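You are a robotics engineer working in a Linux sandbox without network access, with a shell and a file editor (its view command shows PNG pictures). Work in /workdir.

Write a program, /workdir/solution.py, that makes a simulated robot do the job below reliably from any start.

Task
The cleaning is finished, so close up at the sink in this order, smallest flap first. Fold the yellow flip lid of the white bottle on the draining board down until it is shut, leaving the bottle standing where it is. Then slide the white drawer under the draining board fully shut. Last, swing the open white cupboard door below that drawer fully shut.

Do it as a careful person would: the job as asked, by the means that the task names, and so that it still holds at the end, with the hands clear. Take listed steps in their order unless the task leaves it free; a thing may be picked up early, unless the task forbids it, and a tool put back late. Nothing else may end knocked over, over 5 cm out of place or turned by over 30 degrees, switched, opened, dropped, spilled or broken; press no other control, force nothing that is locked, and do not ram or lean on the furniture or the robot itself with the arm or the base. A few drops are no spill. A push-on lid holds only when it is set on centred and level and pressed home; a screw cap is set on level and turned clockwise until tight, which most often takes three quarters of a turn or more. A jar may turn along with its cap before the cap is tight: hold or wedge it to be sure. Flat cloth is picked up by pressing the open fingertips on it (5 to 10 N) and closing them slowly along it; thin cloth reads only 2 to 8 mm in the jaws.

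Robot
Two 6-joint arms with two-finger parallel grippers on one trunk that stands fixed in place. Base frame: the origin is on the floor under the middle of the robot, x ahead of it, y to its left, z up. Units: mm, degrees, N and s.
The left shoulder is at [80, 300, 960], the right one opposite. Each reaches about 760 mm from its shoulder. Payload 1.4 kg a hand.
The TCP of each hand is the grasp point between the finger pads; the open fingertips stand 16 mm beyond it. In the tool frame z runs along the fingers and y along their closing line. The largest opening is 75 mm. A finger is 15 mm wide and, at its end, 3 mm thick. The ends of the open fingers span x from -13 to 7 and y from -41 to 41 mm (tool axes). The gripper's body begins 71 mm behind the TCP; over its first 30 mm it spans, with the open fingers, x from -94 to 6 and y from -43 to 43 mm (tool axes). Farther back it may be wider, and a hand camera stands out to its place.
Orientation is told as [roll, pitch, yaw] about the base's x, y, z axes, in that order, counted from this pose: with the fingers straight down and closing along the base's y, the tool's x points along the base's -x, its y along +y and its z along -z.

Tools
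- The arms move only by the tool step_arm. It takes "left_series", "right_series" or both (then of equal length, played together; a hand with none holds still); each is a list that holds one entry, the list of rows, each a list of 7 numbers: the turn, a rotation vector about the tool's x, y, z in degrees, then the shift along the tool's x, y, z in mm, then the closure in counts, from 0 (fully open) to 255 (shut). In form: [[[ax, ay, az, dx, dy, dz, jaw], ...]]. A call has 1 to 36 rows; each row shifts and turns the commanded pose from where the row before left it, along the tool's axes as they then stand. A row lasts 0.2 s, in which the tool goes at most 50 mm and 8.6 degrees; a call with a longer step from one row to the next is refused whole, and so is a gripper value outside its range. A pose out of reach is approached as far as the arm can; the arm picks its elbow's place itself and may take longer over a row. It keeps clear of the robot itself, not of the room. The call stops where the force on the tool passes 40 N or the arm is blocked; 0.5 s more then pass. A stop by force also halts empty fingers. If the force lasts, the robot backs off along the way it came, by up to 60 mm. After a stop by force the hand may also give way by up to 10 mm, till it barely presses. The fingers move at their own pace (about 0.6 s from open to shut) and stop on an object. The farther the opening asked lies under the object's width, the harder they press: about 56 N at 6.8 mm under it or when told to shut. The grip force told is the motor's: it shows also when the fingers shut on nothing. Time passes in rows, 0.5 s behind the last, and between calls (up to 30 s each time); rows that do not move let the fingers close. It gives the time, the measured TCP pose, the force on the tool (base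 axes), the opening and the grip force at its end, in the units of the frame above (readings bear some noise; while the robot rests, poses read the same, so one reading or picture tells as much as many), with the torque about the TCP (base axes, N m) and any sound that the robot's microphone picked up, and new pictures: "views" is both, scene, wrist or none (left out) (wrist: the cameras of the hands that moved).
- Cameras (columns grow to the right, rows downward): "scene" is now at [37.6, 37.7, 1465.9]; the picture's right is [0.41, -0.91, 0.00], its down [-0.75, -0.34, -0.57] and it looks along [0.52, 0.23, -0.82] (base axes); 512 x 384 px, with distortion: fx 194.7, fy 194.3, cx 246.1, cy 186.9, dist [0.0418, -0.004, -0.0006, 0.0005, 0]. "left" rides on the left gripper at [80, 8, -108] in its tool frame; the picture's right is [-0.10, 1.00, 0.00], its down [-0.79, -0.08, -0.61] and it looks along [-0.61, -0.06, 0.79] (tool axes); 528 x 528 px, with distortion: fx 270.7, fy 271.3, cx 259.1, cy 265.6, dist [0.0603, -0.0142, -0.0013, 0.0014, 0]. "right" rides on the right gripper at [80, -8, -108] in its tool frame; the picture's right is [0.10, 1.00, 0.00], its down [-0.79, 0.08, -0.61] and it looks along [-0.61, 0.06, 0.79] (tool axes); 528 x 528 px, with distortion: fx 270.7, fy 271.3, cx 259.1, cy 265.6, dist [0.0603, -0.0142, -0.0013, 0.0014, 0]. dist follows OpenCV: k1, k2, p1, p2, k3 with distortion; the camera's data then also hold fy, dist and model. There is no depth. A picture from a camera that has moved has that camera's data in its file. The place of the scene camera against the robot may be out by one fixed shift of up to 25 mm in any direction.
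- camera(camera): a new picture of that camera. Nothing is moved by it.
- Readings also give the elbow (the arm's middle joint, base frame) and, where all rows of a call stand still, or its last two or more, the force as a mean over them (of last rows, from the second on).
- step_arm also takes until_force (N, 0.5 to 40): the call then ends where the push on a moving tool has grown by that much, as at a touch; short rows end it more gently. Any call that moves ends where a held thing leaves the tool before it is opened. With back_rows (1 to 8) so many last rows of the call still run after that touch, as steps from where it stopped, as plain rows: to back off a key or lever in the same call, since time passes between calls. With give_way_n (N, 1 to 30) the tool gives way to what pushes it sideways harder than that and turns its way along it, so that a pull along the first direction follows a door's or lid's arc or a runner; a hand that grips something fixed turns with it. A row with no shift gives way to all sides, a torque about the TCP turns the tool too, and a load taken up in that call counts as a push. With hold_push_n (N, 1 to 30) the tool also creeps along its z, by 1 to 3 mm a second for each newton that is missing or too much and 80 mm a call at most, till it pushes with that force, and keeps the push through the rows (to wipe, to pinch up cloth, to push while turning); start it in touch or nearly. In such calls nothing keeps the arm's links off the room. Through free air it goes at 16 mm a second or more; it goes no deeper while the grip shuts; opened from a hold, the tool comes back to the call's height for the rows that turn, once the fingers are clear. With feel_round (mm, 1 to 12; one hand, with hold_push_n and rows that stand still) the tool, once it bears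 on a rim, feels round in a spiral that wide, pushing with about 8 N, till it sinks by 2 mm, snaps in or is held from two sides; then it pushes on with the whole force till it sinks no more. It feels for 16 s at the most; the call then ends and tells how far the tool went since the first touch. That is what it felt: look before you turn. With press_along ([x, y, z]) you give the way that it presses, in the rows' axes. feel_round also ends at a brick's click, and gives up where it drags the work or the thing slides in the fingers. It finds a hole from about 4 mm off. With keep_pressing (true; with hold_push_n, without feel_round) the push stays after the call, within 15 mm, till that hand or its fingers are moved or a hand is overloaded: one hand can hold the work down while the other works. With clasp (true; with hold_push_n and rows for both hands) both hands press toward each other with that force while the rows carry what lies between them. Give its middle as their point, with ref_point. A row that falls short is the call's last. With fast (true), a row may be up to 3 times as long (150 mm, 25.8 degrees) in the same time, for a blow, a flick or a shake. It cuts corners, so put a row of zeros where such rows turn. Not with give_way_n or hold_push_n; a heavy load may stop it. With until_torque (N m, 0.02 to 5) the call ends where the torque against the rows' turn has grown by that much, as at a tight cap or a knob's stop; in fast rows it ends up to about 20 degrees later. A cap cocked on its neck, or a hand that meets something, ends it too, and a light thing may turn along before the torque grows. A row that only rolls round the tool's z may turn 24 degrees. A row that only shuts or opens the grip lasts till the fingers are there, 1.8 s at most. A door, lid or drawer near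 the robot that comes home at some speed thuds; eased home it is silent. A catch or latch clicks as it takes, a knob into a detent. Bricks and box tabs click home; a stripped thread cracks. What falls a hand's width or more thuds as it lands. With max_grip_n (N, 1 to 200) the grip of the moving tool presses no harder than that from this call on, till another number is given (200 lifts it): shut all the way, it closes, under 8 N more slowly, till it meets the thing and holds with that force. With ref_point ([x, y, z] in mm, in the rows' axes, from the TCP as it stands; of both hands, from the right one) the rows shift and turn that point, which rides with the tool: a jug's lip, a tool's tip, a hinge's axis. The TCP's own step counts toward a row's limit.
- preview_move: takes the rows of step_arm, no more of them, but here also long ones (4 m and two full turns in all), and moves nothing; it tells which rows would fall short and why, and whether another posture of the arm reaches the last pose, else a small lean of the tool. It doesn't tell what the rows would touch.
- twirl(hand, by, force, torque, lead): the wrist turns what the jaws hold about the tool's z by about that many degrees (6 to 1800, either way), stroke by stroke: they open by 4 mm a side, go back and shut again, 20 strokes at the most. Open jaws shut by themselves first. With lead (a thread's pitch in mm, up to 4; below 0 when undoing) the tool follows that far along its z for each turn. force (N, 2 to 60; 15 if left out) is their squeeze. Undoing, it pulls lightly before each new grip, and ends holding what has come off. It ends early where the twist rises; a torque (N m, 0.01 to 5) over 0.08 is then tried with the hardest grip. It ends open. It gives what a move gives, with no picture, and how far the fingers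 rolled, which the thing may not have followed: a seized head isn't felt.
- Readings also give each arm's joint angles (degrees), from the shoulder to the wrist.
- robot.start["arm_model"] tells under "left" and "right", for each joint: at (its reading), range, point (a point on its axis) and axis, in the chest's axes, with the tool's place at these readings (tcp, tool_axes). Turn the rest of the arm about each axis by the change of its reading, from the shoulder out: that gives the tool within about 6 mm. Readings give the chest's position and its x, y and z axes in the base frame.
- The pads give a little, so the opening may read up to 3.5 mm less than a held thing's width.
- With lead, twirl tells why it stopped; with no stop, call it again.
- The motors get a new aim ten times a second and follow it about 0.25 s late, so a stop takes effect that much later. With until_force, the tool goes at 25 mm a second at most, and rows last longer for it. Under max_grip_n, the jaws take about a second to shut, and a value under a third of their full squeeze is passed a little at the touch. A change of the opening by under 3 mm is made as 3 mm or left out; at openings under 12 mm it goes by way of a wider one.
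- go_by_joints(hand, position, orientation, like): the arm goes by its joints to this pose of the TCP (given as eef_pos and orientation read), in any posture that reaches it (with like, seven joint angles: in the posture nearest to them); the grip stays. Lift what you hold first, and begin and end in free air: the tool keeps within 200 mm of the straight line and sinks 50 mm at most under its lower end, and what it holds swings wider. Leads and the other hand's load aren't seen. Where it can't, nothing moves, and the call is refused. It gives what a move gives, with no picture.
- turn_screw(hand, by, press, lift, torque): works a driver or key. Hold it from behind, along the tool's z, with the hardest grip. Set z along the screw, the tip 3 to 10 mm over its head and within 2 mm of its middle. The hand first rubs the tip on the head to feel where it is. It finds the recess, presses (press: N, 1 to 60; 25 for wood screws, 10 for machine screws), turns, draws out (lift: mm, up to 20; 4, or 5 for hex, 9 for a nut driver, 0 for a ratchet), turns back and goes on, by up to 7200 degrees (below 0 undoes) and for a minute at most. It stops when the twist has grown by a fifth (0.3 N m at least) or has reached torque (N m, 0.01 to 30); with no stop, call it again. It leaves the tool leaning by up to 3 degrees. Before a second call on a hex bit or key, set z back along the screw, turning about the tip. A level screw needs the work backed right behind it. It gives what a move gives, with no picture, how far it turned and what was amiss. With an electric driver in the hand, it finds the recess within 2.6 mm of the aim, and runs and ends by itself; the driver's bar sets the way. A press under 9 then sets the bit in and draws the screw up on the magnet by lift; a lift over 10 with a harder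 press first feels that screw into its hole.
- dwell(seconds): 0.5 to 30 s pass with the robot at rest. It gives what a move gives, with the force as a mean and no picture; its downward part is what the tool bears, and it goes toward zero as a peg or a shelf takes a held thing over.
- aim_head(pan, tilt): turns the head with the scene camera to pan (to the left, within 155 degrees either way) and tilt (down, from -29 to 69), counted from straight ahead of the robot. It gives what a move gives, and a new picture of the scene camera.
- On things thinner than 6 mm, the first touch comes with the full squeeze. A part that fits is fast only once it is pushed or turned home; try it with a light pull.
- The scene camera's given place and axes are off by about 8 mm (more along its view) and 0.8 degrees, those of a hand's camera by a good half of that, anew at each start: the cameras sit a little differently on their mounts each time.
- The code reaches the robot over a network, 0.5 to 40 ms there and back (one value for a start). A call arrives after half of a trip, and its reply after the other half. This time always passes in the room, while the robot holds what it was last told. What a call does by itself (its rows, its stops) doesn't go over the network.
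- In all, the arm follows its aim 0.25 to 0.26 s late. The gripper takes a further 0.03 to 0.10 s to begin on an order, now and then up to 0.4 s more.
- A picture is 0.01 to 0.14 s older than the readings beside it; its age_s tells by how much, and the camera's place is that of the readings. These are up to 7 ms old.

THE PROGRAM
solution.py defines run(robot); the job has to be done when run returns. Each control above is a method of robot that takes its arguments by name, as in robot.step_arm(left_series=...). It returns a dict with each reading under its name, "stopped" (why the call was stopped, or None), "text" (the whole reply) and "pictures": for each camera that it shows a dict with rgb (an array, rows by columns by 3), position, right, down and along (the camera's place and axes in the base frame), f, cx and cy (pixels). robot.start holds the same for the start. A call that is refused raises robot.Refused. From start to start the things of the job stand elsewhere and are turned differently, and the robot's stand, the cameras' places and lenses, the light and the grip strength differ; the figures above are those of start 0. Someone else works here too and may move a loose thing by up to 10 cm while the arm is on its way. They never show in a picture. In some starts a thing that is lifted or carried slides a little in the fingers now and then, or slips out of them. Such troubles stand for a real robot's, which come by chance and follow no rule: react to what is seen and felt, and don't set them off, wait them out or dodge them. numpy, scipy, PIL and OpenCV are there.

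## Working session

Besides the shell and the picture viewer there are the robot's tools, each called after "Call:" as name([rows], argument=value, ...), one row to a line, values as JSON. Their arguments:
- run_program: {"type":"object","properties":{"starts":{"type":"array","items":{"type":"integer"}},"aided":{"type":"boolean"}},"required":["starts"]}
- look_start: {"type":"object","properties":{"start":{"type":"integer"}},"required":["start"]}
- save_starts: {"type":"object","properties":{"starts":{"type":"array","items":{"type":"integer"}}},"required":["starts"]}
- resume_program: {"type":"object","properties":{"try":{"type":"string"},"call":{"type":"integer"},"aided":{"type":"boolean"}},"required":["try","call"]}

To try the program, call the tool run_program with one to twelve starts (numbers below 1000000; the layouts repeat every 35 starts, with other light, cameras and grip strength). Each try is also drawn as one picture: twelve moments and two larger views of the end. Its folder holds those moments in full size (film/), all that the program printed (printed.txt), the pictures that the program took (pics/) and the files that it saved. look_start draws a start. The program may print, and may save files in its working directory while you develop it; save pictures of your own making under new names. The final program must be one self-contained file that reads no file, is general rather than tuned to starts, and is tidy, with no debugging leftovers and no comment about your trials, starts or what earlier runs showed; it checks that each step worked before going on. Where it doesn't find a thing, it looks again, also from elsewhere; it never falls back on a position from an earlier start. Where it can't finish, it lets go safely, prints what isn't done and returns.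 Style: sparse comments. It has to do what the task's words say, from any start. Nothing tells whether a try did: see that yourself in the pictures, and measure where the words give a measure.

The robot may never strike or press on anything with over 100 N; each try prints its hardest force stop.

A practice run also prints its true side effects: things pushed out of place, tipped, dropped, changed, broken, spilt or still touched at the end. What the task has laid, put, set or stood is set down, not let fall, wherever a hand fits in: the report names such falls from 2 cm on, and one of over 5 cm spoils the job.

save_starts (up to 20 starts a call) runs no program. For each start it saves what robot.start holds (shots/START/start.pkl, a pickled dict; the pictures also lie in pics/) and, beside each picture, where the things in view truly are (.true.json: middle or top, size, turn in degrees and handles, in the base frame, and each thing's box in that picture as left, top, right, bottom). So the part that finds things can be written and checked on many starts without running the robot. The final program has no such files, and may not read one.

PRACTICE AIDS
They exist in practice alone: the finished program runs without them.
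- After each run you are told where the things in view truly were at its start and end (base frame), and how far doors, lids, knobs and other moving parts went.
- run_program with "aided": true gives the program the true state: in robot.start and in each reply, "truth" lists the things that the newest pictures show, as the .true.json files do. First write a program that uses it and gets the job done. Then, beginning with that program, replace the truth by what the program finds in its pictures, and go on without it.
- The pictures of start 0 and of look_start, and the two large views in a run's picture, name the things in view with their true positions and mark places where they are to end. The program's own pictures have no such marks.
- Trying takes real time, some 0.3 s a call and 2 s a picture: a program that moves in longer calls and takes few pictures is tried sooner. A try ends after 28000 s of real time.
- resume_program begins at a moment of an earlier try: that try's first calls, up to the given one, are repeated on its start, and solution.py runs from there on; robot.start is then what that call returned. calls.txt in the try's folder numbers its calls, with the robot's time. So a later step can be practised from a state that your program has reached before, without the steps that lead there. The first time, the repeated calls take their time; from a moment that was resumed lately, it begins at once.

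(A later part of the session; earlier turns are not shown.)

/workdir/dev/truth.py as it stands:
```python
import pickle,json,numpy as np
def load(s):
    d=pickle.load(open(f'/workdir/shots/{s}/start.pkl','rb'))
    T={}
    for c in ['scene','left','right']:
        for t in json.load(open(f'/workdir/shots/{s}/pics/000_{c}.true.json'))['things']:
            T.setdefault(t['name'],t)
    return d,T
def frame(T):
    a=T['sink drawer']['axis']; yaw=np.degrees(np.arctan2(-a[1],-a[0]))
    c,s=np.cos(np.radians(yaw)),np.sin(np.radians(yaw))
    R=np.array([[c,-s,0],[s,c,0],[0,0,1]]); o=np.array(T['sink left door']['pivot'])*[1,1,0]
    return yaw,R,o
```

```bash
cd /workdir; cat dev/p_find.py dev/p_cap.py; sed -n 1,50p dev/p_job.py; cat dev/build.sh dev/lint.py
```

```text
def trace(*corners, pitch=25.0, both=False):
    """Short edges along a line; with both, a thin dark line instead of a step."""
    corners, edges = np.array(corners, float), []
    for a, b in zip(corners, corners[1:]):
        length = np.linalg.norm(b - a)
        count = max(1, round(length / pitch))
        points = a + (np.arange(count)[:, None] + 0.5) / count * (b - a)
        edges += [np.stack([points, points + sign * (b - a) / length], 1) for sign in (1, -1)[:1 + both]]
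    return np.concatenate(edges)


def basin(y):
    t = np.radians(np.arange(0, 361, 9))
    a, b = (np.sign(c) * np.abs(c) ** 0.53 for c in (np.cos(t), np.sin(t)))
    return trace(*np.c_[212 + 161 * a, y + 181 * b, np.full(len(t), 855)], pitch=40)


def handle(*feet):
    a, b = np.insert(np.array(feet, float), 0, 0, axis=1)
    return trace(a, a - 28 * X, b - 28 * X, b, pitch=14, both=True)


FIXED_EDGES = np.concatenate([
    basin(-612), basin(-1018),
    trace([0, 0, 855], [0, -1230, 855], pitch=70),
    trace([0, 0, 105], [0, 0, 820], pitch=40),
    trace([0, 18, 820], [0, 18, 105], pitch=40),
    trace([0, -814, 820], [0, -814, 105], pitch=50, both=True),
    trace([0, -1224, 820], [0, -1224, 105], pitch=70),
    trace([0, -1224, 100], [0, -500, 100], pitch=60),
    trace([0, 20, 892], [0, 600, 892], pitch=30),
    trace([0, 600, 868], [0, 20, 868], pitch=30),
    trace([442, -737, 859], [392, -737, 859], [392, -892, 859], [442, -892, 859]),
    handle([-766, 605], [-766, 700])[::3], handle([-861, 605], [-861, 700])[::3]])
PANEL_EDGES = {
    "drawer": np.concatenate([
        handle([-148, 752], [-248, 752]),
        trace([16, -20, 824], [16, -380, 824], pitch=35),
        trace([0, -403, 824], [0, -403, 675], [0, -200, 675]),
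        trace([0, 0, 675], [0, 0, 824])]),
    "door": np.concatenate([
        handle([-352, 525], [-352, 625]),
        trace([16, -180, 675], [16, -400, 675], pitch=20),
        trace([9, -404, 675], [9, -404, 105], pitch=50, both=True)])}


def opening_seen(view, unit, name):
    """How far the drawer or the door stands open, and how well the picture bears that out."""
    trials = np.arange(-15, 250, 1.5) if name == "drawer" else np.arange(-2, 60, 0.25)
    edges = np.array([unit.on_panel(name, PANEL_EDGES[name], opening) for opening in trials])
    scores = view.support(edges, 1.2).mean(1)
    return trials[scores.argmax()], scores.max()


def find_unit(view):
    """The unit as the head's picture shows it, or None. The view is levelled on it."""
    axes = view.room_axes(turn(Z, np.arange(90.0)))
    if axes is None:
        return None
    view.R = turn(Z, bearing(axes[:, 0])) @ axes.T @ view.R
    floor = np.array(list(itertools.product(range(250, 1001, 20), range(-500, 1301, 20), [0])))
    steps = np.array(list(itertools.product(range(-3, 4), repeat=3)))
    fits = []
    view.fits = [] #DEV
    for yaw in wrap(bearing(axes[:, 0]) + np.arange(0, 360, 90)):
        R = turn(Z, yaw)
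        if R[:, 0] @ view.R[:, 2] < -0.2:
            continue
        edges, origins = FIXED_EDGES @ R.T, floor @ R.T + view.position * [1, 1, 0]
        rough = view.support(origins[:, None, None] + edges, 4).mean(1)
        for _ in range(8):
            origin = origins[rough.argmax()]
            rough[np.linalg.norm(origins - origin, axis=1) < 70] = 0
            for step, tolerance in (12, 2.5), (4, 1.5), (1.5, 1.0):
                trials = origin + step * steps @ R.T
                scores = view.support(trials[:, None, None] + edges, tolerance).mean(1)
                origin = trials[scores.argmax()]
            unit = Unit(origin, yaw)
            unit.drawer, drawer_score = opening_seen(view, unit, "drawer")
            unit.door, door_score = opening_seen(view, unit, "door")
            view.fits.append(np.r_[100 * np.array([scores.max() + drawer_score + door_score, scores.max(), drawer_score, door_score]), origin].round().astype(int).tolist()) #DEV
            if scores.max() > 0.35 and drawer_score > 0.45 and door_score > 0.35:
                fits.append((scores.max() + drawer_score + door_score, unit))
    view.fits.sort(reverse=True) #DEV
    score, unit = max(fits, key=lambda fit: fit[0], default=(0, None))
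    if score < 1.45:
        return None
    view.position[2] -= unit.origin[2]
    unit.origin[2] = 0
    return unit


RING = turn(Z, np.arange(0, 360, 10.0)) @ X
COLLAR = np.r_[20 * RING, 20 * RING - 14.5 * Z]
LID = np.r_[19.75 * RING, 19.75 * RING + 9.6 * Z]
TAB = np.array(list(itertools.product((17, 23.2), (-6.8, 6.8), (2.4, 4.6))))
HINGE = np.array([-20.45, 0, 1.8])


class Cap:
    """The bottle's cap: the middle of its collar's top, the way its lid folds, the lid's angle."""

    def __init__(self, top, heading, angle):
        self.top, self.heading, self.angle = np.array(top, float), heading, angle
        self.R = turn(Z, heading)

    def to_base(self, local):
        return self.top + np.asarray(local, float) @ self.R.T

    def on_lid(self, local):
        return self.to_base((local - HINGE) @ turn(Y, self.angle) + HINGE)

    def outline_distance(self, view, pixels):
        """Signed distance in pixels from the yellow parts' outline, negative inside."""
        def distance(points):
            return (reach - (view.project(points) @ RING[:, :2].T).max(0)).max(1)

        reach = pixels @ RING[:, :2].T
        collar = distance(self.to_base(COLLAR))
        if view.position[2] < self.top[2] + COLLAR[-1, 2]:
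            collar = np.maximum(collar, -distance(self.to_base(COLLAR + COLLAR[-1] * Z)))
        return np.min([collar, distance(self.on_lid(LID)), distance(self.on_lid(TAB))], 0)

    def filled(self, view):
        """The share of the collar and the lid that shows yellow."""
        inner = np.r_[self.to_base(0.7 * COLLAR[:len(RING)] - 4 * Z), self.on_lid(0.7 * LID + Z)]
        return (sample(view.yellow, view.project(inner)) > 0.5).mean()


def fit_cap(view, pixels, top, prior, slack):
    """The cap that best explains an outline, and its misfit. Prior and slack: x, y, z, heading."""
    def misfit(x, count, blur):
        some = pixels[::max(1, len(pixels) // count)]
        miss = (Cap(x[:3], *x[3:]).outline_distance(view, some) + 0.4) / blur
        miss = np.sign(miss) * np.sqrt(np.log1p(miss ** 2) / len(some))
        strayed = np.r_[x[:3] - prior[:3], wrap(x[3] - prior[3])] / slack
        return np.r_[miss, strayed, min(x[4] + 3, 0), max(x[4] - 125, 0)]

    def solve(x, count, blur):
        fit = least_squares(misfit, x, args=(count, blur), x_scale=[1, 1, 1, 4, 4], max_nfev=25)
        return 2 * fit.cost + 1 - Cap(fit.x[:3], *fit.x[3:]).filled(view), fit.x.tolist()

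    starts = [[*(top + np.sin(np.radians(angle)) * (turn(Z, way) @ [10, 0, -8])), way, angle]
              for way in prior[3] + np.arange(0, min(360, slack[3]), 60) for angle in (100, 50, 20, 4)]
    rough = sorted(solve(x, 60, np.sqrt(len(pixels)) / 9) for x in starts)
    blur = max(0.7, 0.4 * view.focus[0] / np.linalg.norm(top - view.position))
    cost, x = min(solve(x, 250, blur) for _, x in rough[:3])
    for twist in -20, 20, wrap(prior[3] - x[3]):  # a mirrored heading gives nearly the same outline
        cost, x = min((cost, x), solve([*x[:3], x[3] + twist, x[4]], 250, blur))
    return Cap(x[:3], wrap(x[3]), x[4]), cost


def find_cap(view, unit, last=None, steady=False):
    """The cap over the draining board, or None.

    From afar its height gives its distance, from nearby its size does. A low lid hardly shows
    its heading, so that is kept, and a steady cap is expected close to where it last was.
    """
    def over_board(point, slack):
        x, y, z = unit.to_local(point)
        return -50 < x < 480 and -450 < y < 50 and abs(z - CAP_TOP) < slack

    if last is None:
        prior, slack = [0, 0, CAP_TOP, 0], [np.inf, np.inf, 3, np.inf]
    elif steady:
        prior, slack = [*last.top, last.heading], [12, 12, 12, 15]
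    else:
        prior, slack = [*last.top, last.heading], [500, 500, 150, 30 if last.angle < 45 else 400]
    found = []
    for pixels in view.yellow_outlines():
        ray = view.rays(pixels.mean(0))[0]
        if last is None:
            top = view.position + ray * (CAP_TOP + 8 - view.position[2]) / min(ray[2], -0.01)
        else:
            top = view.position + ray * np.linalg.norm(last.top - view.position)
        if over_board(top, 80):
            cap, misfit = fit_cap(view, pixels, top, prior, slack)
            cap.misfit, cap.pixels = misfit, pixels #DEV
            if misfit < 2.5 and cap.filled(view) > 0.5 and over_board(cap.top, 45):
                found.append((misfit, cap))
    return min(found, key=lambda fit: fit[0])[1] if found else None


class HandCamera:
    """A hand's camera, trued up on the hand's own fingertips and on the room's straight edges."""

    TILTS = from_rotvec(np.array(list(itertools.product(np.arange(-7.5, 8, 1.5), repeat=3))))

    def __init__(self, arm):
        self.arm, self.shift, self.tilt = arm, None, np.eye(3)
        self.sightings = [(-np.inf, None)] * 2
        self.calibrate(View(arm.reply["pictures"][arm.hand]))

    def calibrate(self, view):
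        """Finds the camera's place on its mount from its best sightings of the open fingertips."""
        arm = self.arm
        if self.shift is not None or arm.reply[f"{arm.hand}_width"] < 74:
            return
        tips = arm.p + OPEN_TIPS @ arm.R.T
        self.sightings = [max(best, view.fingertip(tip - 16 * arm.R[:, 2], tip))
                          for best, tip in zip(self.sightings, tips)]
        scores, pixels = zip(*self.sightings)
        rays = view.rays(pixels)
        across = np.eye(3) - rays[:, :, None] * rays[:, None]
        place = np.linalg.solve(across.sum(0), apply(across, tips).sum(0))
        agree = np.linalg.norm(apply(across, tips - place)) < 2
        if min(scores) > 0.85 and agree and np.linalg.norm(place - view.position) < 20:
            self.shift = (place - view.position) @ arm.R
        note('calib', arm.hand, self.shift, np.array(scores) * 100) #DEV

    def view(self, unit, spot):
        """A view that is true relative to a spot of the open hand as it is read."""
        arm = self.arm
        if arm.jaw != OPEN:
            arm.jaw = OPEN
            arm.step([STILL])
        arm.step([STILL], views="wrist")
        view = View(arm.reply["pictures"][arm.hand])
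        self.calibrate(view)
        if self.shift is not None:
            view.position += arm.R @ self.shift
        axes = view.room_axes(self.TILTS @ unit.R)
        if axes is not None and np.linalg.norm(rotvec(unit.R @ axes.T)) < 10:
            self.tilt = unit.R @ axes.T
        pivot = arm.p + arm.R @ spot
        view.position, view.R = pivot + self.tilt @ (view.position - pivot), self.tilt @ view.R
        return view


# Places of the finger pad as (along the fold, above the collar, drawn back along the fingers).
FAR_LOOKS = [(-20, 30, 150), (10, 70, 160), (-40, 0, 150)]
cd /workdir/dev; cat p_base.py p_arm.py p_unit.py p_vis.py p_find.py $(ls p_cap.py p_job.py 2>/dev/null) > sol.py
python lint.py sol.py; cp sol.py ../solution.py
import sys,ast,builtins,runpy,re
src=open(sys.argv[1]).read(); g=runpy.run_path(sys.argv[1]); tree=ast.parse(src)
for f in ast.walk(tree):
    if isinstance(f,ast.FunctionDef) and (f in tree.body or any(f in c.body for c in tree.body if isinstance(c,ast.ClassDef))):
        local={n.id for n in ast.walk(f) if isinstance(n,ast.Name) and isinstance(n.ctx,ast.Store)}|{n.arg for n in ast.walk(f) if isinstance(n,ast.arg)}|{n.name for n in ast.walk(f) if isinstance(n,(ast.FunctionDef,ast.ExceptHandler))}
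        for n in ast.walk(f):
            if isinstance(n,ast.Name) and n.id not in local and n.id not in g and not hasattr(builtins,n.id): print('undefined',n.id,n.lineno)
        if len(re.findall(r'\b'+f.name+r'\b',src))<2 and f.name not in('run','__init__'): print('unused',f.name)
for k in g:
    if not k.startswith('__') and k!='run' and len(re.findall(r'\b'+k+r'\b',src))<2: print('unused',k)
for n in ast.walk(tree):
    if isinstance(n,ast.Attribute) and isinstance(n.value,ast.Name) and n.value.id in('self','arm','unit','plan','panel','cap','view','job') and not re.search(r'def '+n.attr+r'\b|\.'+n.attr+r'\b[^\n=]*=|\b'+n.attr+' =',src): print('attr?',n.attr,n.lineno)
```

```bash
cd /workdir/dev; cp sol.py sol_024.py; grep -v '#DEV' sol.py | awk 'length>100 {print NR": "length": "$0}'; python -c "import numpy, scipy, cv2, sys; print(numpy.__version__, scipy.__version__, cv2.__version__, sys.version)"; which pyflakes flake8 black ruff pycodestyle; cat sumr.py; ls ../runs | tail -15; ls ../runs/024_start94
```

```text
25: 118:     [[x, side * y, z, r] for x, y, z, r in [(-3, 38, 9, 8), (-7, 35, -10, 14), (-16, 26, -35, 24), (-30, 12, -60, 34)]
206: 105:             vias = middle + self.rng.normal(0, spread, (150, 2, 6)) * self.rng.uniform(0, 2, (150, 1, 1))
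288: 101:             rows = rows_through(ramp, 6 * pace, pace) + [STILL] * 3 + rows_through(ramp[::-1], 45, 7)
377: 116:                 self.spots, itertools.product(range(-45, 46, 15), range(0, 51, 10), (-80, -40, 0, 40, 80)))], float)
500: 101:         """The outlines of yellow things, across glints and seams, but not where they are cut off."""
524: 107:         match = cv2.matchTemplate(np.log(np.float32(np.clip(patch, 30, 160))), wedge, cv2.TM_CCOEFF_NORMED)
536: 105:         edges += [np.stack([points, points + sign * (b - a) / length], 1) for sign in (1, -1)[:1 + both]]
669: 103:               for way in prior[3] + np.arange(0, min(360, slack[3]), 60) for angle in (100, 50, 20, 4)]
791: 101:             cost = (3 * short - dip + np.abs(slant - best_slant) / 10 + np.maximum(slant - 90, 0) / 3
792: 102:                     + np.maximum(36 - elbow, 0) / 4 + np.abs(q[:, 4] - 90) / 20 - 3 * (arm is in_use))
855: 105:             if short < 1 and arm.clearance(q, self.obstacles()) > 20 and arm.travel(q, self.obstacles()):
864: 105:             cap = find_cap(self.cameras[plan.arm].view(self.unit, plan.pad), self.unit, self.cap, steady)
2.3.5 1.16.1 4.12.0 3.13.15 (main, Aug  5 2026, 12:25:43) [GCC 15.3.0]
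import sys,glob,re
for d in sorted(glob.glob(f'/workdir/runs/{sys.argv[1]}_*'),key=lambda d:int(d.split('start')[-1])):
    L=open((glob.glob(d+'/**/log.txt',recursive=True)+[d+'/printed.txt'])[0]).read().splitlines(); print('==',d.split('/')[-1])
    for l in L:
        if re.search(sys.argv[2],l): print(re.sub(r'\s+',' ',l)[:int(sys.argv[3]) if len(sys.argv)>3 else 170])
023_start76
023_start80
023_start82
023_start94
023_start95
024_start129
024_start150
024_start164
024_start185
024_start199
024_start220
024_start234
024_start255
024_start269
024_start94
calls.txt
film
film.png
log.txt
pics
printed.txt
solution.pywhich: no pyflakes in (/usr/local/sbin:/usr/local/bin:/usr/sbin:/usr/bin:/sbin:/bin)
which: no flake8 in (/usr/local/sbin:/usr/local/bin:/usr/sbin:/usr/bin:/sbin:/bin)
which: no black in (/usr/local/sbin:/usr/local/bin:/usr/sbin:/usr/bin:/sbin:/bin)
which: no ruff in (/usr/local/sbin:/usr/local/bin:/usr/sbin:/usr/bin:/sbin:/bin)
which: no pycodestyle in (/usr/local/sbin:/usr/local/bin:/usr/sbin:/usr/bin:/sbin:/bin)
```

```bash
cd /workdir; cat runs/024_start94/log.txt | cut -c1-230 | head -90; sed -n 20,50p runs/024_start94/calls.txt | cut -c1-260
```

```text
calib left [-2.5 -0.9  1.2] [94.4 96.7]
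calib right None [82.6 82.9]
unit (array([832.4,  49.3]), -44.1, 63.0, 21.0) [181, 54, 69, 57]
 cap [ 823.1 -158.4 1064. ] 90.04 100.78 0.18
   travel right [-3.  -0.9 -0.9]
plan right slant -55.0 dip -2.0 2.65
calib right [-4.2  3.5  4.5] [96.3 94. ]
 look [ 811.2 -147.9 1047.6] hd 89.38 ang 100.05 mis 0.34 pad [-108.4  107.3   42.4] dip -4.43 tilt [-2.7 -1.   3.6] [100.0, 60.0, 20.0, [795.0, -152.0, 962.0]]
   travel right [-3.1  0.9  5.1]
plan right slant -55.0 dip 4.0 0.0
 look [ 810.  -150.4 1048. ] hd 89.35 ang 99.8 mis 0.3 pad [-79.   40.5  35.2] dip 0.66 tilt [-2.9 -0.9  3.3] [100.0, 60.0, 20.0, [795.0, -152.0, 962.0]]
     settle [ 3.3 -1.3 -5.2]
     settle [-0.8  0.2  0.3]
 look [ 809.  -150.5 1048.6] hd 89.37 ang 99.67 mis 0.42 pad [-53.   -0.8  26.4] dip 0.82 tilt [-3.  -0.9  3.2] [100.0, 60.0, 20.0, [795.0, -152.0, 962.0]]
 look [ 808.2 -147.4 1048.3] hd 90.55 ang 29.46 mis 0.98 pad [ 0.8 -3.1 24.4] dip 1.02 tilt [-2.6 -0.7  3.4] [29.3, 60.0, 20.0, [795.0, -152.0, 962.0]]
     settle [ 1.7  2.5 -7. ]
     settle [ 0.6  0.2 -7. ]
     settle [-0.1 -0.5  2.6]
 look [ 808.1 -148.2 1046.2] hd 89.53 ang 8.93 mis 0.84 pad [10.5  1.  15.5] dip -0.17 tilt [-2.8 -0.8  3.3] [5.2, 60.0, 20.0, [795.0, -152.0, 962.0]]
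press 8  [12.  -0.1 16.1]
 look [ 808.3 -148.4 1046.5] hd 89.07 ang 8.46 mis 0.97 pad [12.2  0.4 15.4] dip -0.72 tilt [-2.8 -0.8  3.3] [5.2, 60.0, 20.0, [795.0, -152.0, 962.0]]
press 12  [12.4 -0.8 15.7]
 look [ 809.1 -147.7 1046.1] hd 89.01 ang 8.91 mis 1.08 pad [12.2  0.3 15.8] dip -1.28 tilt [-2.8 -0.8  3.4] [5.2, 60.0, 20.0, [796.0, -152.0, 962.0]]
press 16  [11.4  0.4 15.2]
 look [ 809.5 -148.3 1047.8] hd 89.82 ang 7.26 mis 1.03 pad [11.8  1.4 14. ] dip -1.82 tilt [-2.9 -0.9  3.3] [5.2, 60.0, 20.0, [796.0, -152.0, 962.0]]
   step 25 stopped in row 16 (right hand): the arm was blocked (hand on something outside); the commanded pose is now the measured one []
press 20  [ 6.   3.2 13.5]
 look [ 809.4 -148.4 1047.8] hd 90.42 ang 7.03 mis 1.16 pad [ 6.1  3.  13.3] dip -3.09 tilt [-3.1 -0.9  3.1] [5.2, 60.0, 20.0, [795.0, -152.0, 962.0]]
     settle [-0.3 -0.1 -3.4]
 look [ 809.3 -149.  1047.9] hd 90.17 ang 6.86 mis 0.87 pad [10.7  0.2 14. ] dip -0.16 tilt [-2.9 -1.   3.1] [5.2, 60.0, 20.0, [795.0, -152.0, 962.0]]
   step 28 stopped in row 16 (right hand): the arm was blocked (hand on something outside); the commanded pose is now the measured one []
press 24  [13.2 -5.6 14.6]
 look [ 809.9 -148.5 1048.6] hd 90.42 ang 6.86 mis 1.22 pad [12.4 -4.9 13.5] dip -2.65 tilt [-2.9 -0.9  3.2] [5.2, 60.0, 20.0, [795.0, -152.0, 962.0]]
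     settle [-2.   2.2  3.9]
     settle [-0.8 -0.6  5.3]
     settle [ 0.4 -0.5  1.5]
 look [ 809.2 -150.4 1047.9] hd 90.05 ang 6.81 mis 0.81 pad [10.9  0.4 14.1] dip 0.68 tilt [-2.8 -0.8  3.3] [5.2, 60.0, 20.0, [795.0, -152.0, 962.0]]
   step 33 stopped in row 16 (right hand): the arm was blocked (hand on something outside); the commanded pose is now the measured one []
press 28  [ 8.6  1.6 15.5]
 look [ 803.3 -152.9 1047.4] hd 89.37 ang 9.68 mis 1.1 pad [14.4 -1.  16.2] dip -1.78 tilt [-2.8 -0.8  3.3] [5.3, 60.0, 20.0, [796.0, -150.0, 962.0]]
   step 34 stopped in row 14 (right hand): the arm was blocked (hand on something outside); the commanded pose is now the measured one []
press 33  [15.3 -0.9 13.7]
 look [ 808.  -148.2 1047. ] hd 89.56 ang 7.63 mis 1.43 pad [ 8.4 -1.4 14.5] dip -3.49 tilt [-3.  -0.8  3.1] [5.3, 60.0, 20.0, [795.0, -152.0, 962.0]]
   step 35 stopped in row 12 (right hand): the arm was blocked (hand on something outside); the commanded pose is now the measured one []
press 38  [ 8.1 -3.4 16.9]
 look [ 810.6 -146.8 1048.4] hd 89.52 ang 6.34 mis 1.35 pad [ 5.3 -2.6 15.1] dip -5.89 tilt [-3.  -0.8  3.2] [5.3, 60.0, 20.0, [794.0, -153.0, 962.0]]
lift 30 [ 7.3 -4.8 28.7] [ 2.4 -0.3 14.2]
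lift 45 [ 7.8 -4.7 40.9] [ 2.6  0.2 26.5]
 look [ 809.5 -147.7 1048.6] hd 90.27 ang 5.19 mis 0.32 pad [-64.7 103.4  38.3] dip -4.23 tilt [-2.8 -0.7  3.6] [5.3, 60.0, 20.0, [795.0, -153.0, 962.0]]
Setback: the lid does not snap shut
   travel right [ 2.9 -2.4  1. ]
unit (array([832.4,  49.2]), -44.1, 63.0, 21.0) [181, 55, 69, 57]
unit (array([832.4,  48.9]), -44.1, 63.0, 21.0) [181, 55, 69, 57]
 cap [ 823.7 -159.5 1064. ] 42.27 5.78 0.05
   travel right [-2.3 -0.9 -2.3]
plan right slant -55.0 dip -2.0 2.94
 look [ 808.1 -148.1 1047.4] hd 90.3 ang 4.84 mis 0.24 pad [-105.5  104.2   39.8] dip -4.02 tilt [-2.6 -1.   3.6] [5.3, 60.0, 20.0, [795.0, -153.0, 962.0]]
   travel right [-1.7  0.9  3.3]
plan right slant -55.0 dip 6.0 0.0
 look [ 806.7 -151.3 1047.5] hd 90.1 ang 4.55 mis 0.21 pad [-76.9  39.6  35.3] dip 2.81 tilt [-2.9 -0.8  3.2] [5.3, 60.0, 20.0, [795.0, -153.0, 962.0]]
     settle [ 2.1 -1.  -5.2]
     settle [-0.1 -0.5  2.4]
 look [ 806.7 -151.1 1048. ] hd 91.19 ang 3.65 mis 0.3 pad [-53.5   1.7  24.4] dip 3.16 tilt [-3.  -1.   3.1] [5.3, 60.0, 20.0, [795.0, -153.0, 962.0]]
 look [ 808.1 -148.4 1049. ] hd 90.83 ang 4.8 mis 0.68 pad [ 0.9 -2.  26.5] dip 2.71 tilt [-2.7 -0.8  3.3] [5.3, 60.0, 20.0, [795.0, -153.0, 962.0]]
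     settle [-1.   3.5  5.7]
     settle [-1.8 -1.9 21.8]
     settle [  4.1  -0.4 -15.4]
     settle [ 2.8 -0.7 -8.8]
     settle [  1.1   1.  -10.1]
     settle [  1.    0.6 -12.1]
 look [ 808.1 -149.3 1046.9] hd 90.01 ang 7.37 mis 0.7 pad [11.4  1.1 21.8] dip 0.54 tilt [-3.  -0.8  3.2] [5.3, 60.0, 20.0, [795.0, -153.0, 962.0]]
     settle [-2.6  0.3 11. ]
     settle [ 1.  -0.4 -9.2]
     settle [ 1.9 -0.4 -5.2]
     settle [ 0.4  0.6 -4.5]
 look [ 808.  -150.7 1047. ] hd 90.13 ang 7.4 mis 0.64 pad [10.8  1.1 15.3] dip 2.25 tilt [-2.9 -0.8  3.2] [5.3, 60.0, 20.0, [795.0, -153.0, 962.0]]
press 8  [13.  -0.6 15.4]
 look [ 808.9 -150.4 1046.4] hd 89.96 ang 7.86 mis 0.94 pad [12.4  0.1 15.6] dip 0.88 tilt [-3.  -0.7  3.2] [5.2, 60.0, 20.0, [795.0, -152.0, 962.0]]
press 12  [13.  -0.1 16.2]
 look [ 808.8 -149.9 1046.3] hd 90.03 ang 8.27 mis 1.0 pad [12.8 -0.5 16. ] dip 0.77 tilt [-3.1 -0.9  3. ] [5.2, 60.0, 20.0, [795.0, -152.0, 962.0]]
press 16  [12.8 -1.  16. ]
 look [ 809.  -149.7 1046.5] hd 89.22 ang 8.06 mis 1.08 pad [12.9 -0.5 15.5] dip 0.34 tilt [-3.  -0.8  3.3] [5.2, 60.0, 20.0, [795.0, -152.0, 962.0]]
   step 25 stopped in row 16 (right hand): the arm was blocked (hand on something outside); the commanded pose is now the measured one []
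press 20  [13.1 -2.3 15.6]
 look [ 808.4 -149.3 1047.7] hd 90.01 ang 7.14 mis 1.01 pad [13.1 -3.2 14.7] dip -0.64 tilt [-2.9 -0.8  3.2] [5.3, 60.0, 20.0, [795.0, -153.0, 962.0]]
   step 28 stopped in row 16 (right hand): the arm was blocked (hand on something outside); the commanded pose is now the measured one []
press 24  [16.7 -6.3 13.9]
 look [ 809.2 -148.  1048.8] hd 90.48 ang 6.28 mis 1.37 pad [13.1 -8.3 13.6] dip -3.41 tilt [-3.  -0.9  3.1] [5.2, 60.0, 20.0, [795.0, -153.0, 962.0]]
     settle [-4.7  4.4 16.2]
     settle [ 3.2 -3.2 -4. ]
20 33.6 s step_arm
21 34.4 s step_arm
22 35.1 s step_arm
23 35.9 s step_arm
24 37.0 s step_arm
25 37.8 s step_arm
26 38.2 s preview_move
27 41.3 s step_arm
28 42.0 s step_arm
29 42.6 s preview_move
30 46.7 s step_arm
31 47.4 s step_arm
32 48.0 s preview_move
33 52.6 s step_arm
34 53.3 s step_arm
35 53.9 s preview_move
36 57.6 s step_arm
37 58.4 s go_by_joints
38 59.2 s step_arm
39 60.6 s step_arm
40 61.6 s step_arm
41 62.3 s step_arm
42 63.6 s step_arm
43 64.4 s step_arm
44 64.9 s preview_move
45 68.5 s step_arm
46 69.3 s go_by_joints
47 70.0 s step_arm
48 71.5 s step_arm
49 72.2 s step_arm
50 72.9 s step_arm
```

```bash
cd /workdir; for r in 019 020 021 022 023 024; do python dev/sumr.py $r 'press \d+ .*click' 60 | paste -sd' ' | sed 's/== /\n/g'; done | awk '{print $1, $3}' | paste -sd' ' | fold -w 200; for r in 019 020 021 022 023 024; do python dev/sumr.py $r 'press \d+ .*click' 60 | grep press | awk '{print $2}'; done | sort -n | uniq -c
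```

```text
  019_start8 24 019_start10 24 019_start24 8   020_start36 16 020_start37 8 020_start38  020_start39 28 020_start40 20 020_start41 8 020_start42 16 020_start44 8 020_start46 16 020_start47 8 020_start
48 16 020_start49 20   021_start35 12 021_start38 8 021_start50 8 021_start51 20 021_start52 16 021_start53 12 021_start54 8 021_start55 8 021_start56 12 021_start57 16 021_start58 16 021_start60 24  
 022_start45 12 022_start59 20 022_start61 8 022_start62 12 022_start63 16 022_start64 12 022_start65 20 022_start66 12 022_start67 12 022_start68 8 022_start69 12 022_start80 16   023_start62 12 023_
start66 12 023_start67 12 023_start76 8 023_start80 16 023_start82 20 023_start94 28 023_start95 20 023_start115 20 023_start129 8   024_start94 38 024_start129 8 024_start150 8 024_start164 16 024_st
art185 8 024_start199 16 024_start220 16 024_start234 16 024_start255 8 024_start269 8
     18 8
     12 12
     14 16
      8 20
      3 24
      2 28
      1 38
```

```bash
cd /workdir; python dev/sumr.py 023 'press|plan|Setback|step' 120 | sed -n '/start94/,/start95/p'; cat runs/024_start94/printed.txt
```

```text
== 023_start94
plan right slant -55.0 dip -2.0 0.7
plan right slant -55.0 dip 4.0 0.0
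press 8 [11.6 0.7 13.5]
press 12 [12.1 0.2 13.7]
press 16 [11.2 0.9 13.2]
 step 25 stopped in row 16 (right hand): the arm was blocked (hand on something outside); the commanded pose is now the 
press 20 [10.8 -0.4 14.1]
 step 28 stopped in row 16 (right hand): the arm was blocked (hand on something outside); the commanded pose is now the 
press 24 [11.3 -8.3 14.2]
 step 33 stopped in row 17 (right hand): the arm was blocked (hand on something outside); the commanded pose is now the 
press 28 click [ 3.9 6.8 12. ]
== 023_start95
Setback: the lid does not snap shut
The lid, the drawer and the door are shut.
```

```bash
cd /workdir; for k in 019_start8 019_start10 020_start39 021_start60 022_start59 023_start115 023_start95 023_start82 022_start65 021_start51 020_start49 020_start40; do echo == $k; grep -E 'press|plan|Setback|step' runs/$k/log.txt | cut -c1-110 | tail -n 8; done
```

```text
== 019_start8
== 019_start10
== 020_start39
== 021_start60
press 8  [13.7 -0.8 13.8]
press 12  [13.   0.2 13.6]
press 16  [15.1  0.7 14.6]
press 20  [15.3 -0.2 14.2]
   step 25 stopped in row 16 (left hand): the arm was blocked (hand on something outside); the commanded pose 
press 24 click [14.2 -4.6 10.6]
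   step 2 stopped in row 2 (left hand): the force on the tool changed by as much as was asked; the commanded p
   step 2 stopped in row 2 (left hand): the force on the tool changed by as much as was asked; the commanded p
== 022_start59
plan right slant -50.0 dip 8.0 0.0
plan right slant -50.0 dip 6.0 0.0
press 8  [10.9 -0.4 16.6]
press 12  [12.5  1.6 16.9]
press 16  [12.5 -0.4 16.9]
   step 25 stopped in row 17 (right hand): the arm was blocked (hand on something outside); the commanded pose
press 20 click [10.2  1.6 14.6]
== 023_start115
plan right slant -55.0 dip 12.0 0.0
plan right slant -50.0 dip 6.0 0.0
press 8  [11.9 -2.1 15. ]
press 12  [11.9  0.2 15.1]
press 16  [11.4 -1.6 15.7]
   step 24 stopped in row 16 (right hand): the arm was blocked (hand on something outside); the commanded pose
press 20 click [12.2 -2.2 12.7]
   step 4 stopped in row 4 (left hand): the force on the tool changed by as much as was asked; the commanded p
== 023_start95
plan left slant -80.0 dip 12.0 0.0
plan left slant -95.0 dip 12.0 0.0
press 8  [12.9 -2.8 14.3]
press 12  [12.  -2.5 14.3]
press 16  [ 9.9 -2.4 13.9]
press 20 click [10.5 -0.  11.2]
   step 4 stopped in row 4 (left hand): the force on the tool changed by as much as was asked; the commanded p
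   step 4 stopped in row 4 (left hand): the force on the tool changed by as much as was asked; the commanded p
== 023_start82
plan left slant -80.0 dip 12.0 0.0
plan left slant -100.0 dip 10.0 0.0
press 8  [13.  -1.  13.4]
press 12  [15.3 -2.2 12.5]
press 16  [11.8 -2.  12.7]
press 20 click [13.5 -2.1 10.7]
   step 4 stopped in row 4 (left hand): the force on the tool changed by as much as was asked; the commanded p
   step 4 stopped in row 3 (left hand): the force on the tool changed by as much as was asked; the commanded p
== 022_start65
plan left slant -80.0 dip 12.0 0.0
plan left slant -80.0 dip 12.0 0.0
plan left slant -80.0 dip 12.0 0.0
press 8  [11.5 -0.8 13.7]
press 12  [11.2 -0.9 13.5]
press 16  [13.8 -2.4 13.6]
press 20 click [10.3 -1.2 11.2]
== 021_start51
plan left slant -80.0 dip 12.0 0.0
plan left slant -80.0 dip 12.0 0.0
press 8  [11.9  0.2 13.2]
press 12  [10.5 -0.1 13.5]
press 16  [12.3 -0.8 14.1]
press 20 click [14.  -0.9 10.9]
== 020_start49
== 020_start40grep: runs/019_start8/log.txt: No such file or directory
grep: runs/019_start10/log.txt: No such file or directory
grep: runs/020_start39/log.txt: No such file or directory
grep: runs/020_start49/log.txt: No such file or directory
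grep: runs/020_start40/log.txt: No such file or directory
```

```bash
cd /workdir; for k in 019_start8 019_start10 020_start39 020_start49 020_start40; do echo == $k; grep -E 'press|plan|Setback|blocked' runs/$k/printed.txt | cut -c1-110 | tail -n 8; done; sed -n 1,200p dev/tplan.py; python - <<'E'
import pickle
s=pickle.load(open('/workdir/shots/10/start.pkl','rb'))
print(s['arm_model']['right'])
E
```

```text
== 019_start8
plan left slant -80.0 dip 12.0 0.0
plan left slant -80.0 dip 12.0 0.0
press 8  [12.2 -0.6 14.2]
press 12  [12.  -0.7 14.1]
press 16  [12.2 -0.4 14.3]
press 20  [13.3 -1.3 14.2]
press 24 click [11.5 -0.8 11.1]
== 019_start10
plan right slant -50.0 dip 8.0 0.0
press 8  [10.9 -2.3 15.4]
press 12  [13.   0.6 16.8]
press 16  [12.1 -1.6 16.1]
   step 24 stopped in row 17 (right hand): the arm was blocked (hand on something outside); the commanded pose
press 20  [12.7 -4.3 15.1]
   step 28 stopped in row 17 (right hand): the arm was blocked (hand on something outside); the commanded pose
press 24 click [ 9.  -0.1 13.7]
== 020_start39
plan left slant -85.0 dip 12.0 0.0
plan left slant -80.0 dip 12.0 0.0
press 8  [11.8 -0.4 11.6]
press 12  [12.8 -1.3 11.6]
press 16  [12.4 -1.2 11.6]
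press 20  [13.5 -2.  11.7]
press 24  [11.5 -1.2 11.5]
press 28 click [10.5 -0.   9.9]
== 020_start49
plan left slant -85.0 dip 12.0 0.0
plan left slant -80.0 dip 12.0 0.0
press 8  [11.3  0.1 16.8]
press 12  [11.5  0.7 16.5]
press 16  [11.8  0.7 16.7]
press 20 click [10.7  0.8 14.5]
== 020_start40
plan left slant -80.0 dip 12.0 0.0
plan left slant -80.0 dip 12.0 0.0
press 8  [12.4 -2.8 13.9]
press 12  [11.7 -2.2 14.4]
press 16  [12.1 -2.7 14.4]
press 20 click [10.9 -2.2 11.9]
from sol import *; import truth
class Rb: pass
for s in range(35):
    d,T=truth.load(s); yaw,S,o=truth.frame(T); r=Rb(); r.start=d
    top=np.array(T['cream cleaner flip lid']['pivot'])+S@[0,20,-2]; unit=Unit(o,yaw,60,20)
    arms=[Arm(r,h) for h in ('left','right')]; cap=Cap(top,yaw+90,100)
    P=LidPlan.ranked(arms,unit,cap,80,None); out=[]; seen=set()
    for p in P:
        if p.arm.hand in seen: continue
        seen.add(p.arm.hand); q=p.arm.ik(*p.pose(cap,HOVER))[0]
        out.append('%s sl %.0f dip %.0f short %.0f q3 %.0f q4 %.0f q5 %.0f'%(p.arm.hand[0],wrap(bearing(p.R[:,2])-cap.heading),-np.degrees(np.arcsin(p.R[2,2])),p.short,*q[2:5]))
    print(s,'%.0f'%yaw,' | '.join(out))
{'at': [-0.25, 26.64, 0.0, 93.32, 59.96, 90.39, -0.31], 'range': [[-148.0, 173.0], [-88.0, 118.0], [0.0, 0.0], [2.0, 175.0], [-88.0, 88.0], [2.0, 178.0], [-118.0, 118.0]], 'point': [[60.0, -300.0, -40.9], [80.0, -300.1, 0.0], [80.0, -300.1, 0.0], [198.4, -300.6, 236.0], [440.6, -301.6, 165.6], [480.2, -301.8, 91.7], [440.7, -301.9, 56.3]], 'axis': [[0.0, 0.0, 1.0], [0.0043, 1.0, 0.0], [0.0, 0.0, 0.0], [0.0043, 1.0, 0.0], [0.0043, 1.0, 0.0], [-1.0, 0.0043, -0.0014], [0.0013, -0.0068, -1.0]], 'slides': [False, False, False, False, False, False, False], 'tcp': [396.9, -302.8, -74.7], 'tool_axes': [[-1.0, -0.001, -0.0013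], [-0.001, 1.0, -0.0068], [0.0013, -0.0068, -1.0]]}
```

```bash
cd /workdir/dev; python - <<'E'
import truth
d,T=truth.load(24)
for k,v in T.items():
    if 'cream' in k: print(k,v)
E
OMP_NUM_THREADS=1 python tplan.py; cat ../runs/024_start94/calls.txt | wc -l
```

```text
cream cleaner flip lid {'name': 'cream cleaner flip lid', 'centre': [776.0, -171.0, 1085.0], 'handles': [[776.0, -171.0, 1107.0]], 'moves': 'turns', 'axis': [0.71, -0.71, 0.0], 'pivot': [781.0, -166.0, 1066.0], 'now': 100.0, 'shut_open': [0.0, 150.0], 'box': [218, 77, 227, 91]}
cream cleaner {'name': 'cream cleaner', 'centre': [795.0, -152.0, 962.0], 'size': [80.0, 46.0, 205.0], 'yaw': 135.0, 'tilt': 0, 'foot_top_z': [859.0, 1064.0], 'box': [209, 86, 228, 140]}
0 45 l sl -95 dip 12 short 0 q3 113 q4 -8 q5 142 | r sl -95 dip -2 short 22 q3 24 q4 -10 q5 106
1 -45 r sl -75 dip 12 short 0 q3 40 q4 19 q5 147 | l sl -85 dip 8 short 0 q3 32 q4 5 q5 82
2 -0 l sl -90 dip 12 short 0 q3 57 q4 -0 q5 101
3 45 l sl -80 dip 12 short 0 q3 102 q4 -8 q5 139
4 45 l sl -80 dip 12 short 0 q3 70 q4 4 q5 143
5 45 l sl -80 dip 12 short 0 q3 78 q4 -2 q5 137
6 -45 r sl -75 dip 12 short 0 q3 38 q4 20 q5 146 | l sl -90 dip 6 short 0 q3 27 q4 4 q5 76
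7 45 l sl -80 dip 12 short 0 q3 107 q4 -9 q5 139
8 45 l sl -80 dip 12 short 0 q3 115 q4 -12 q5 133
9 -0 l sl -85 dip 12 short 0 q3 59 q4 0 q5 113
10 -45 r sl -50 dip 8 short 0 q3 31 q4 6 q5 112
11 45 l sl -80 dip 12 short 0 q3 120 q4 -11 q5 137
12 -0 l sl -100 dip 12 short 0 q3 48 q4 3 q5 87
13 -0 l sl -95 dip 12 short 0 q3 63 q4 -2 q5 111 | r sl -75 dip 8 short 0 q3 27 q4 8 q5 107
14 45 l sl -80 dip 12 short 0 q3 119 q4 -10 q5 139
15 -0 l sl -80 dip 12 short 0 q3 67 q4 -1 q5 126 | r sl -75 dip 4 short 0 q3 31 q4 -0 q5 113
16 45 l sl -80 dip 12 short 0 q3 89 q4 -4 q5 140
17 -0 l sl -95 dip 12 short 0 q3 59 q4 -0 q5 109 | r sl -75 dip -2 short 4 q3 24 q4 -7 q5 108
18 45 l sl -80 dip 12 short 0 q3 78 q4 2 q5 145
19 -45 r sl -75 dip 12 short 0 q3 39 q4 19 q5 147 | l sl -90 dip 8 short 0 q3 30 q4 6 q5 76
20 -0 l sl -80 dip 12 short 0 q3 71 q4 -3 q5 125 | r sl -70 dip 4 short 0 q3 29 q4 0 q5 107
21 45 l sl -80 dip 12 short 0 q3 75 q4 -1 q5 136
22 45 l sl -85 dip 12 short 0 q3 90 q4 -3 q5 142
23 -0 r sl -80 dip 12 short 0 q3 44 q4 6 q5 105 | l sl -120 dip 10 short 0 q3 58 q4 -4 q5 87
24 -45 r sl -55 dip 8 short 0 q3 31 q4 6 q5 112
25 -0 l sl -95 dip 12 short 0 q3 51 q4 2 q5 94
26 -0 r sl -80 dip 12 short 0 q3 69 q4 -3 q5 118 | l sl -80 dip 12 short 0 q3 77 q4 -3 q5 134
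27 -45 r sl -75 dip 12 short 0 q3 40 q4 19 q5 147 | l sl -85 dip 10 short 0 q3 29 q4 10 q5 82
28 -0 l sl -85 dip 12 short 0 q3 56 q4 1 q5 107
29 -0 l sl -80 dip 12 short 0 q3 70 q4 -2 q5 126 | r sl -70 dip 6 short 0 q3 28 q4 4 q5 107
30 45 l sl -80 dip 12 short 0 q3 114 q4 -12 q5 133
31 45 l sl -80 dip 12 short 0 q3 71 q4 4 q5 143
32 -0 l sl -90 dip 12 short 0 q3 56 q4 1 q5 106
33 45 l sl -80 dip 12 short 0 q3 71 q4 4 q5 143
34 -0 l sl -90 dip 12 short 0 q3 56 q4 1 q5 106
178
```

```bash
cd /workdir; sed -n 88,125p runs/024_start94/log.txt | cut -c1-200; echo; grep -E 'press|look|step' runs/023_start94/log.txt | cut -c1-200
```

```text
 look [ 809.2 -148.  1048.8] hd 90.48 ang 6.28 mis 1.37 pad [13.1 -8.3 13.6] dip -3.41 tilt [-3.  -0.9  3.1] [5.2, 60.0, 20.0, [795.0, -153.0, 962.0]]
     settle [-4.7  4.4 16.2]
     settle [ 3.2 -3.2 -4. ]
     settle [ 2.9 -1.1 -4.5]
     settle [  1.8  -0.2 -10.5]
     settle [  1.2  -0.1 -15.2]
     settle [ 3.   0.1 -3.3]
 look [ 807.5 -151.2 1046.9] hd 90.29 ang 7.86 mis 0.86 pad [12.6  3.3 15.4] dip 1.35 tilt [-3.  -0.8  3.1] [5.2, 60.0, 20.0, [794.0, -153.0, 962.0]]
   step 33 stopped in row 16 (right hand): the arm was blocked (hand on something outside); the commanded pose is now the measured one []
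press 28  [12.1  4.5 15.4]
 look [ 806.7 -149.1 1046.9] hd 90.15 ang 8.59 mis 0.97 pad [11.2  2.4 15. ] dip -0.54 tilt [-2.9 -0.8  3. ] [5.3, 60.0, 20.0, [794.0, -153.0, 962.0]]
   step 34 stopped in row 14 (right hand): the arm was blocked (hand on something outside); the commanded pose is now the measured one []
press 33  [ 6.1  4.1 14.4]
 look [ 806.2 -148.9 1046.1] hd 89.45 ang 8.84 mis 1.03 pad [ 5.9  3.5 15. ] dip -2.5 tilt [-2.9 -0.8  3.1] [5.2, 60.0, 20.0, [794.0, -153.0, 962.0]]
     settle [-0.7  0.3  2.1]
 look [ 807.1 -149.3 1047.3] hd 89.94 ang 7.71 mis 0.64 pad [11.2  0.  14.8] dip 2.67 tilt [-2.8 -0.9  3.2] [5.2, 60.0, 20.0, [794.0, -153.0, 962.0]]
   step 34 stopped in row 11 (right hand): the arm was blocked (hand on something outside); the commanded pose is now the measured one []
press 38 click [ 3.5  3.2 11.9]
lift 30 [ 3.9  0.4 32.3] [ 1.9 -1.6 20.7]
 look [ 806.3 -148.4 1047.9] hd 89.66 ang 0.07 mis 0.19 pad [-70.7 104.9  43.1] dip 1.31 tilt [-2.7 -0.8  3.6] [-0.0, 60.0, 20.0, [794.0, -153.0, 962.0]]
   travel right [ 1.6 -1.7  1.3]
unit (array([832.4,  49.1]), -44.1, 63.0, 21.0) [182, 55, 69, 58]
head shift [-13.9  10.4  -0. ] [818.4  59.5   0. ]
   travel right [1.6 0.2 4.4]
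push drawer right [-305.  780.   15.   10.  -80.] 0
   main [ -31.3 -302.6  785.9] [-5.1 -4.1  3.2]  [-0.0, 22.4, 20.0, [794.0, -153.0, 962.0]]
   15 [ -15.6 -306.5  785.5] [-0.9 -3.5  2.9] thud [-0.0, 0.2, 20.0, [794.0, -153.0, 962.0]]
   8 [ -10.2 -304.9  785.1] [-1.6 -4.7  3.2] thud [-0.0, 0.2, 20.0, [794.0, -153.0, 962.0]]
   1 [  -9.  -304.3  784.6] [-5.4 -3.6  3.9] thud [-0.0, -0.0, 20.0, [794.0, -153.0, 962.0]]
   -6 [  -8.5 -303.9  784.3] [-7.  -5.6  4.3] thud [-0.0, -0.0, 20.0, [794.0, -153.0, 962.0]]
   travel right [ 1.5 -4.4  2. ]
unit (array([817.4,  60.4]), -44.1, 4.5, 20.75) [181, 58, 64, 60]
   travel right [1.3 0.5 5.1]
push door right [-290.  630.   30.   20.    0.] 0
   main [ -22.8 -290.   629.3] [-0.3  2.1 -2.2] click [-0.0, -0.0, 0.0, [794.0, -153.0, 962.0]]
   15 [ -16.3 -292.2  629.1] [-0.2  1.3 -0.6] click [-0.0, -0.0, 0.0, [794.0, -153.0, 962.0]]
   8 [  -9.8 -290.9  630.5] [-2.1 -3.9  5.5] click [-0.0, -0.0, 0.0, [794.0, -153.0, 962.0]]
   1 [  -7.5 -289.7  630.4] [-3.7 -3.3  3.8] click [-0.0, -0.0, -0.0, [794.0, -153.0, 962.0]]

 look [ 810.8 -148.3 1047. ] hd 89.4 ang 99.55 mis 0.39 pad [-106.9  111.5   42.1] dip -4.54 tilt [-2.7 -1.   3.7] [100.0, 60.0, 20.0, [795.0, -152.0, 962.0]]
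 look [ 809.6 -150.3 1047.5] hd 89.42 ang 100.02 mis 0.32 pad [-84.9  39.7  34. ] dip 0.93 tilt [-2.9 -0.9  3.4] [100.0, 60.0, 20.0, [795.0, -152.0, 962.0]]
 look [ 808.9 -150.2 1048.2] hd 89.21 ang 99.75 mis 0.39 pad [-58.3  -0.2  26.7] dip 0.98 tilt [-2.9 -0.9  3.2] [100.0, 60.0, 20.0, [795.0, -152.0, 962.0]]
 look [ 807.8 -147.5 1047.3] hd 90.78 ang 28.75 mis 0.85 pad [ 1.9 -3.4 25.3] dip 1.08 tilt [-2.6 -0.8  3.4] [28.1, 60.0, 20.0, [795.0, -152.0, 962.0]]
 look [ 808.7 -148.6 1047.5] hd 90.04 ang 7.29 mis 0.92 pad [11.5  1.  14.2] dip -0.51 tilt [-2.8 -0.9  3.2] [5.2, 60.0, 20.0, [795.0, -152.0, 962.0]]
press 8  [11.6  0.7 13.5]
 look [ 809.3 -148.5 1047.8] hd 90.54 ang 6.52 mis 0.96 pad [11.3  1.2 13.7] dip -1.14 tilt [-2.8 -0.9  3.3] [5.2, 60.0, 20.0, [795.0, -152.0, 962.0]]
press 12  [12.1  0.2 13.7]
 look [ 810.3 -148.8 1047.9] hd 90.41 ang 6.87 mis 1.09 pad [11.7  1.3 13.8] dip -1.69 tilt [-2.9 -0.9  3.3] [5.2, 60.0, 20.0, [796.0, -152.0, 962.0]]
press 16  [11.2  0.9 13.2]
 look [ 810.5 -149.1 1048.2] hd 90.65 ang 6.85 mis 1.07 pad [11.3  1.4 13.5] dip -1.83 tilt [-3.  -0.9  3.3] [5.2, 60.0, 20.0, [796.0, -152.0, 962.0]]
   step 25 stopped in row 16 (right hand): the arm was blocked (hand on something outside); the commanded pose is now the measured one []
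press 20  [10.8 -0.4 14.1]
 look [ 809.  -148.2 1048. ] hd 90.87 ang 6.91 mis 1.2 pad [11.  -2.5 13.9] dip -3.25 tilt [-2.9 -0.9  3.2] [5.2, 60.0, 20.0, [795.0, -152.0, 962.0]]
   step 28 stopped in row 16 (right hand): the arm was blocked (hand on something outside); the commanded pose is now the measured one []
press 24  [11.3 -8.3 14.2]
 look [ 809.6 -148.5 1048.7] hd 92.02 ang 5.34 mis 1.51 pad [10.7 -7.9 13.5] dip -5.47 tilt [-3.1 -0.9  3.1] [5.3, 60.0, 20.0, [795.0, -152.0, 962.0]]
 look [ 809.3 -149.2 1047.8] hd 91.31 ang 6.67 mis 0.82 pad [11.5  1.4 14.3] dip 1.25 tilt [-2.8 -1.   3.3] [5.3, 60.0, 20.0, [795.0, -152.0, 962.0]]
   step 33 stopped in row 17 (right hand): the arm was blocked (hand on something outside); the commanded pose is now the measured one []
press 28 click [ 3.9  6.8 12. ]
 look [ 809.6 -146.7 1048.3] hd 91.16 ang -0.71 mis 0.45 pad [-68.2 111.4  27.2] dip 1.48 tilt [-2.6 -0.8  3.6] [-0.0, 60.0, 20.0, [796.0, -151.0, 962.0]]
```

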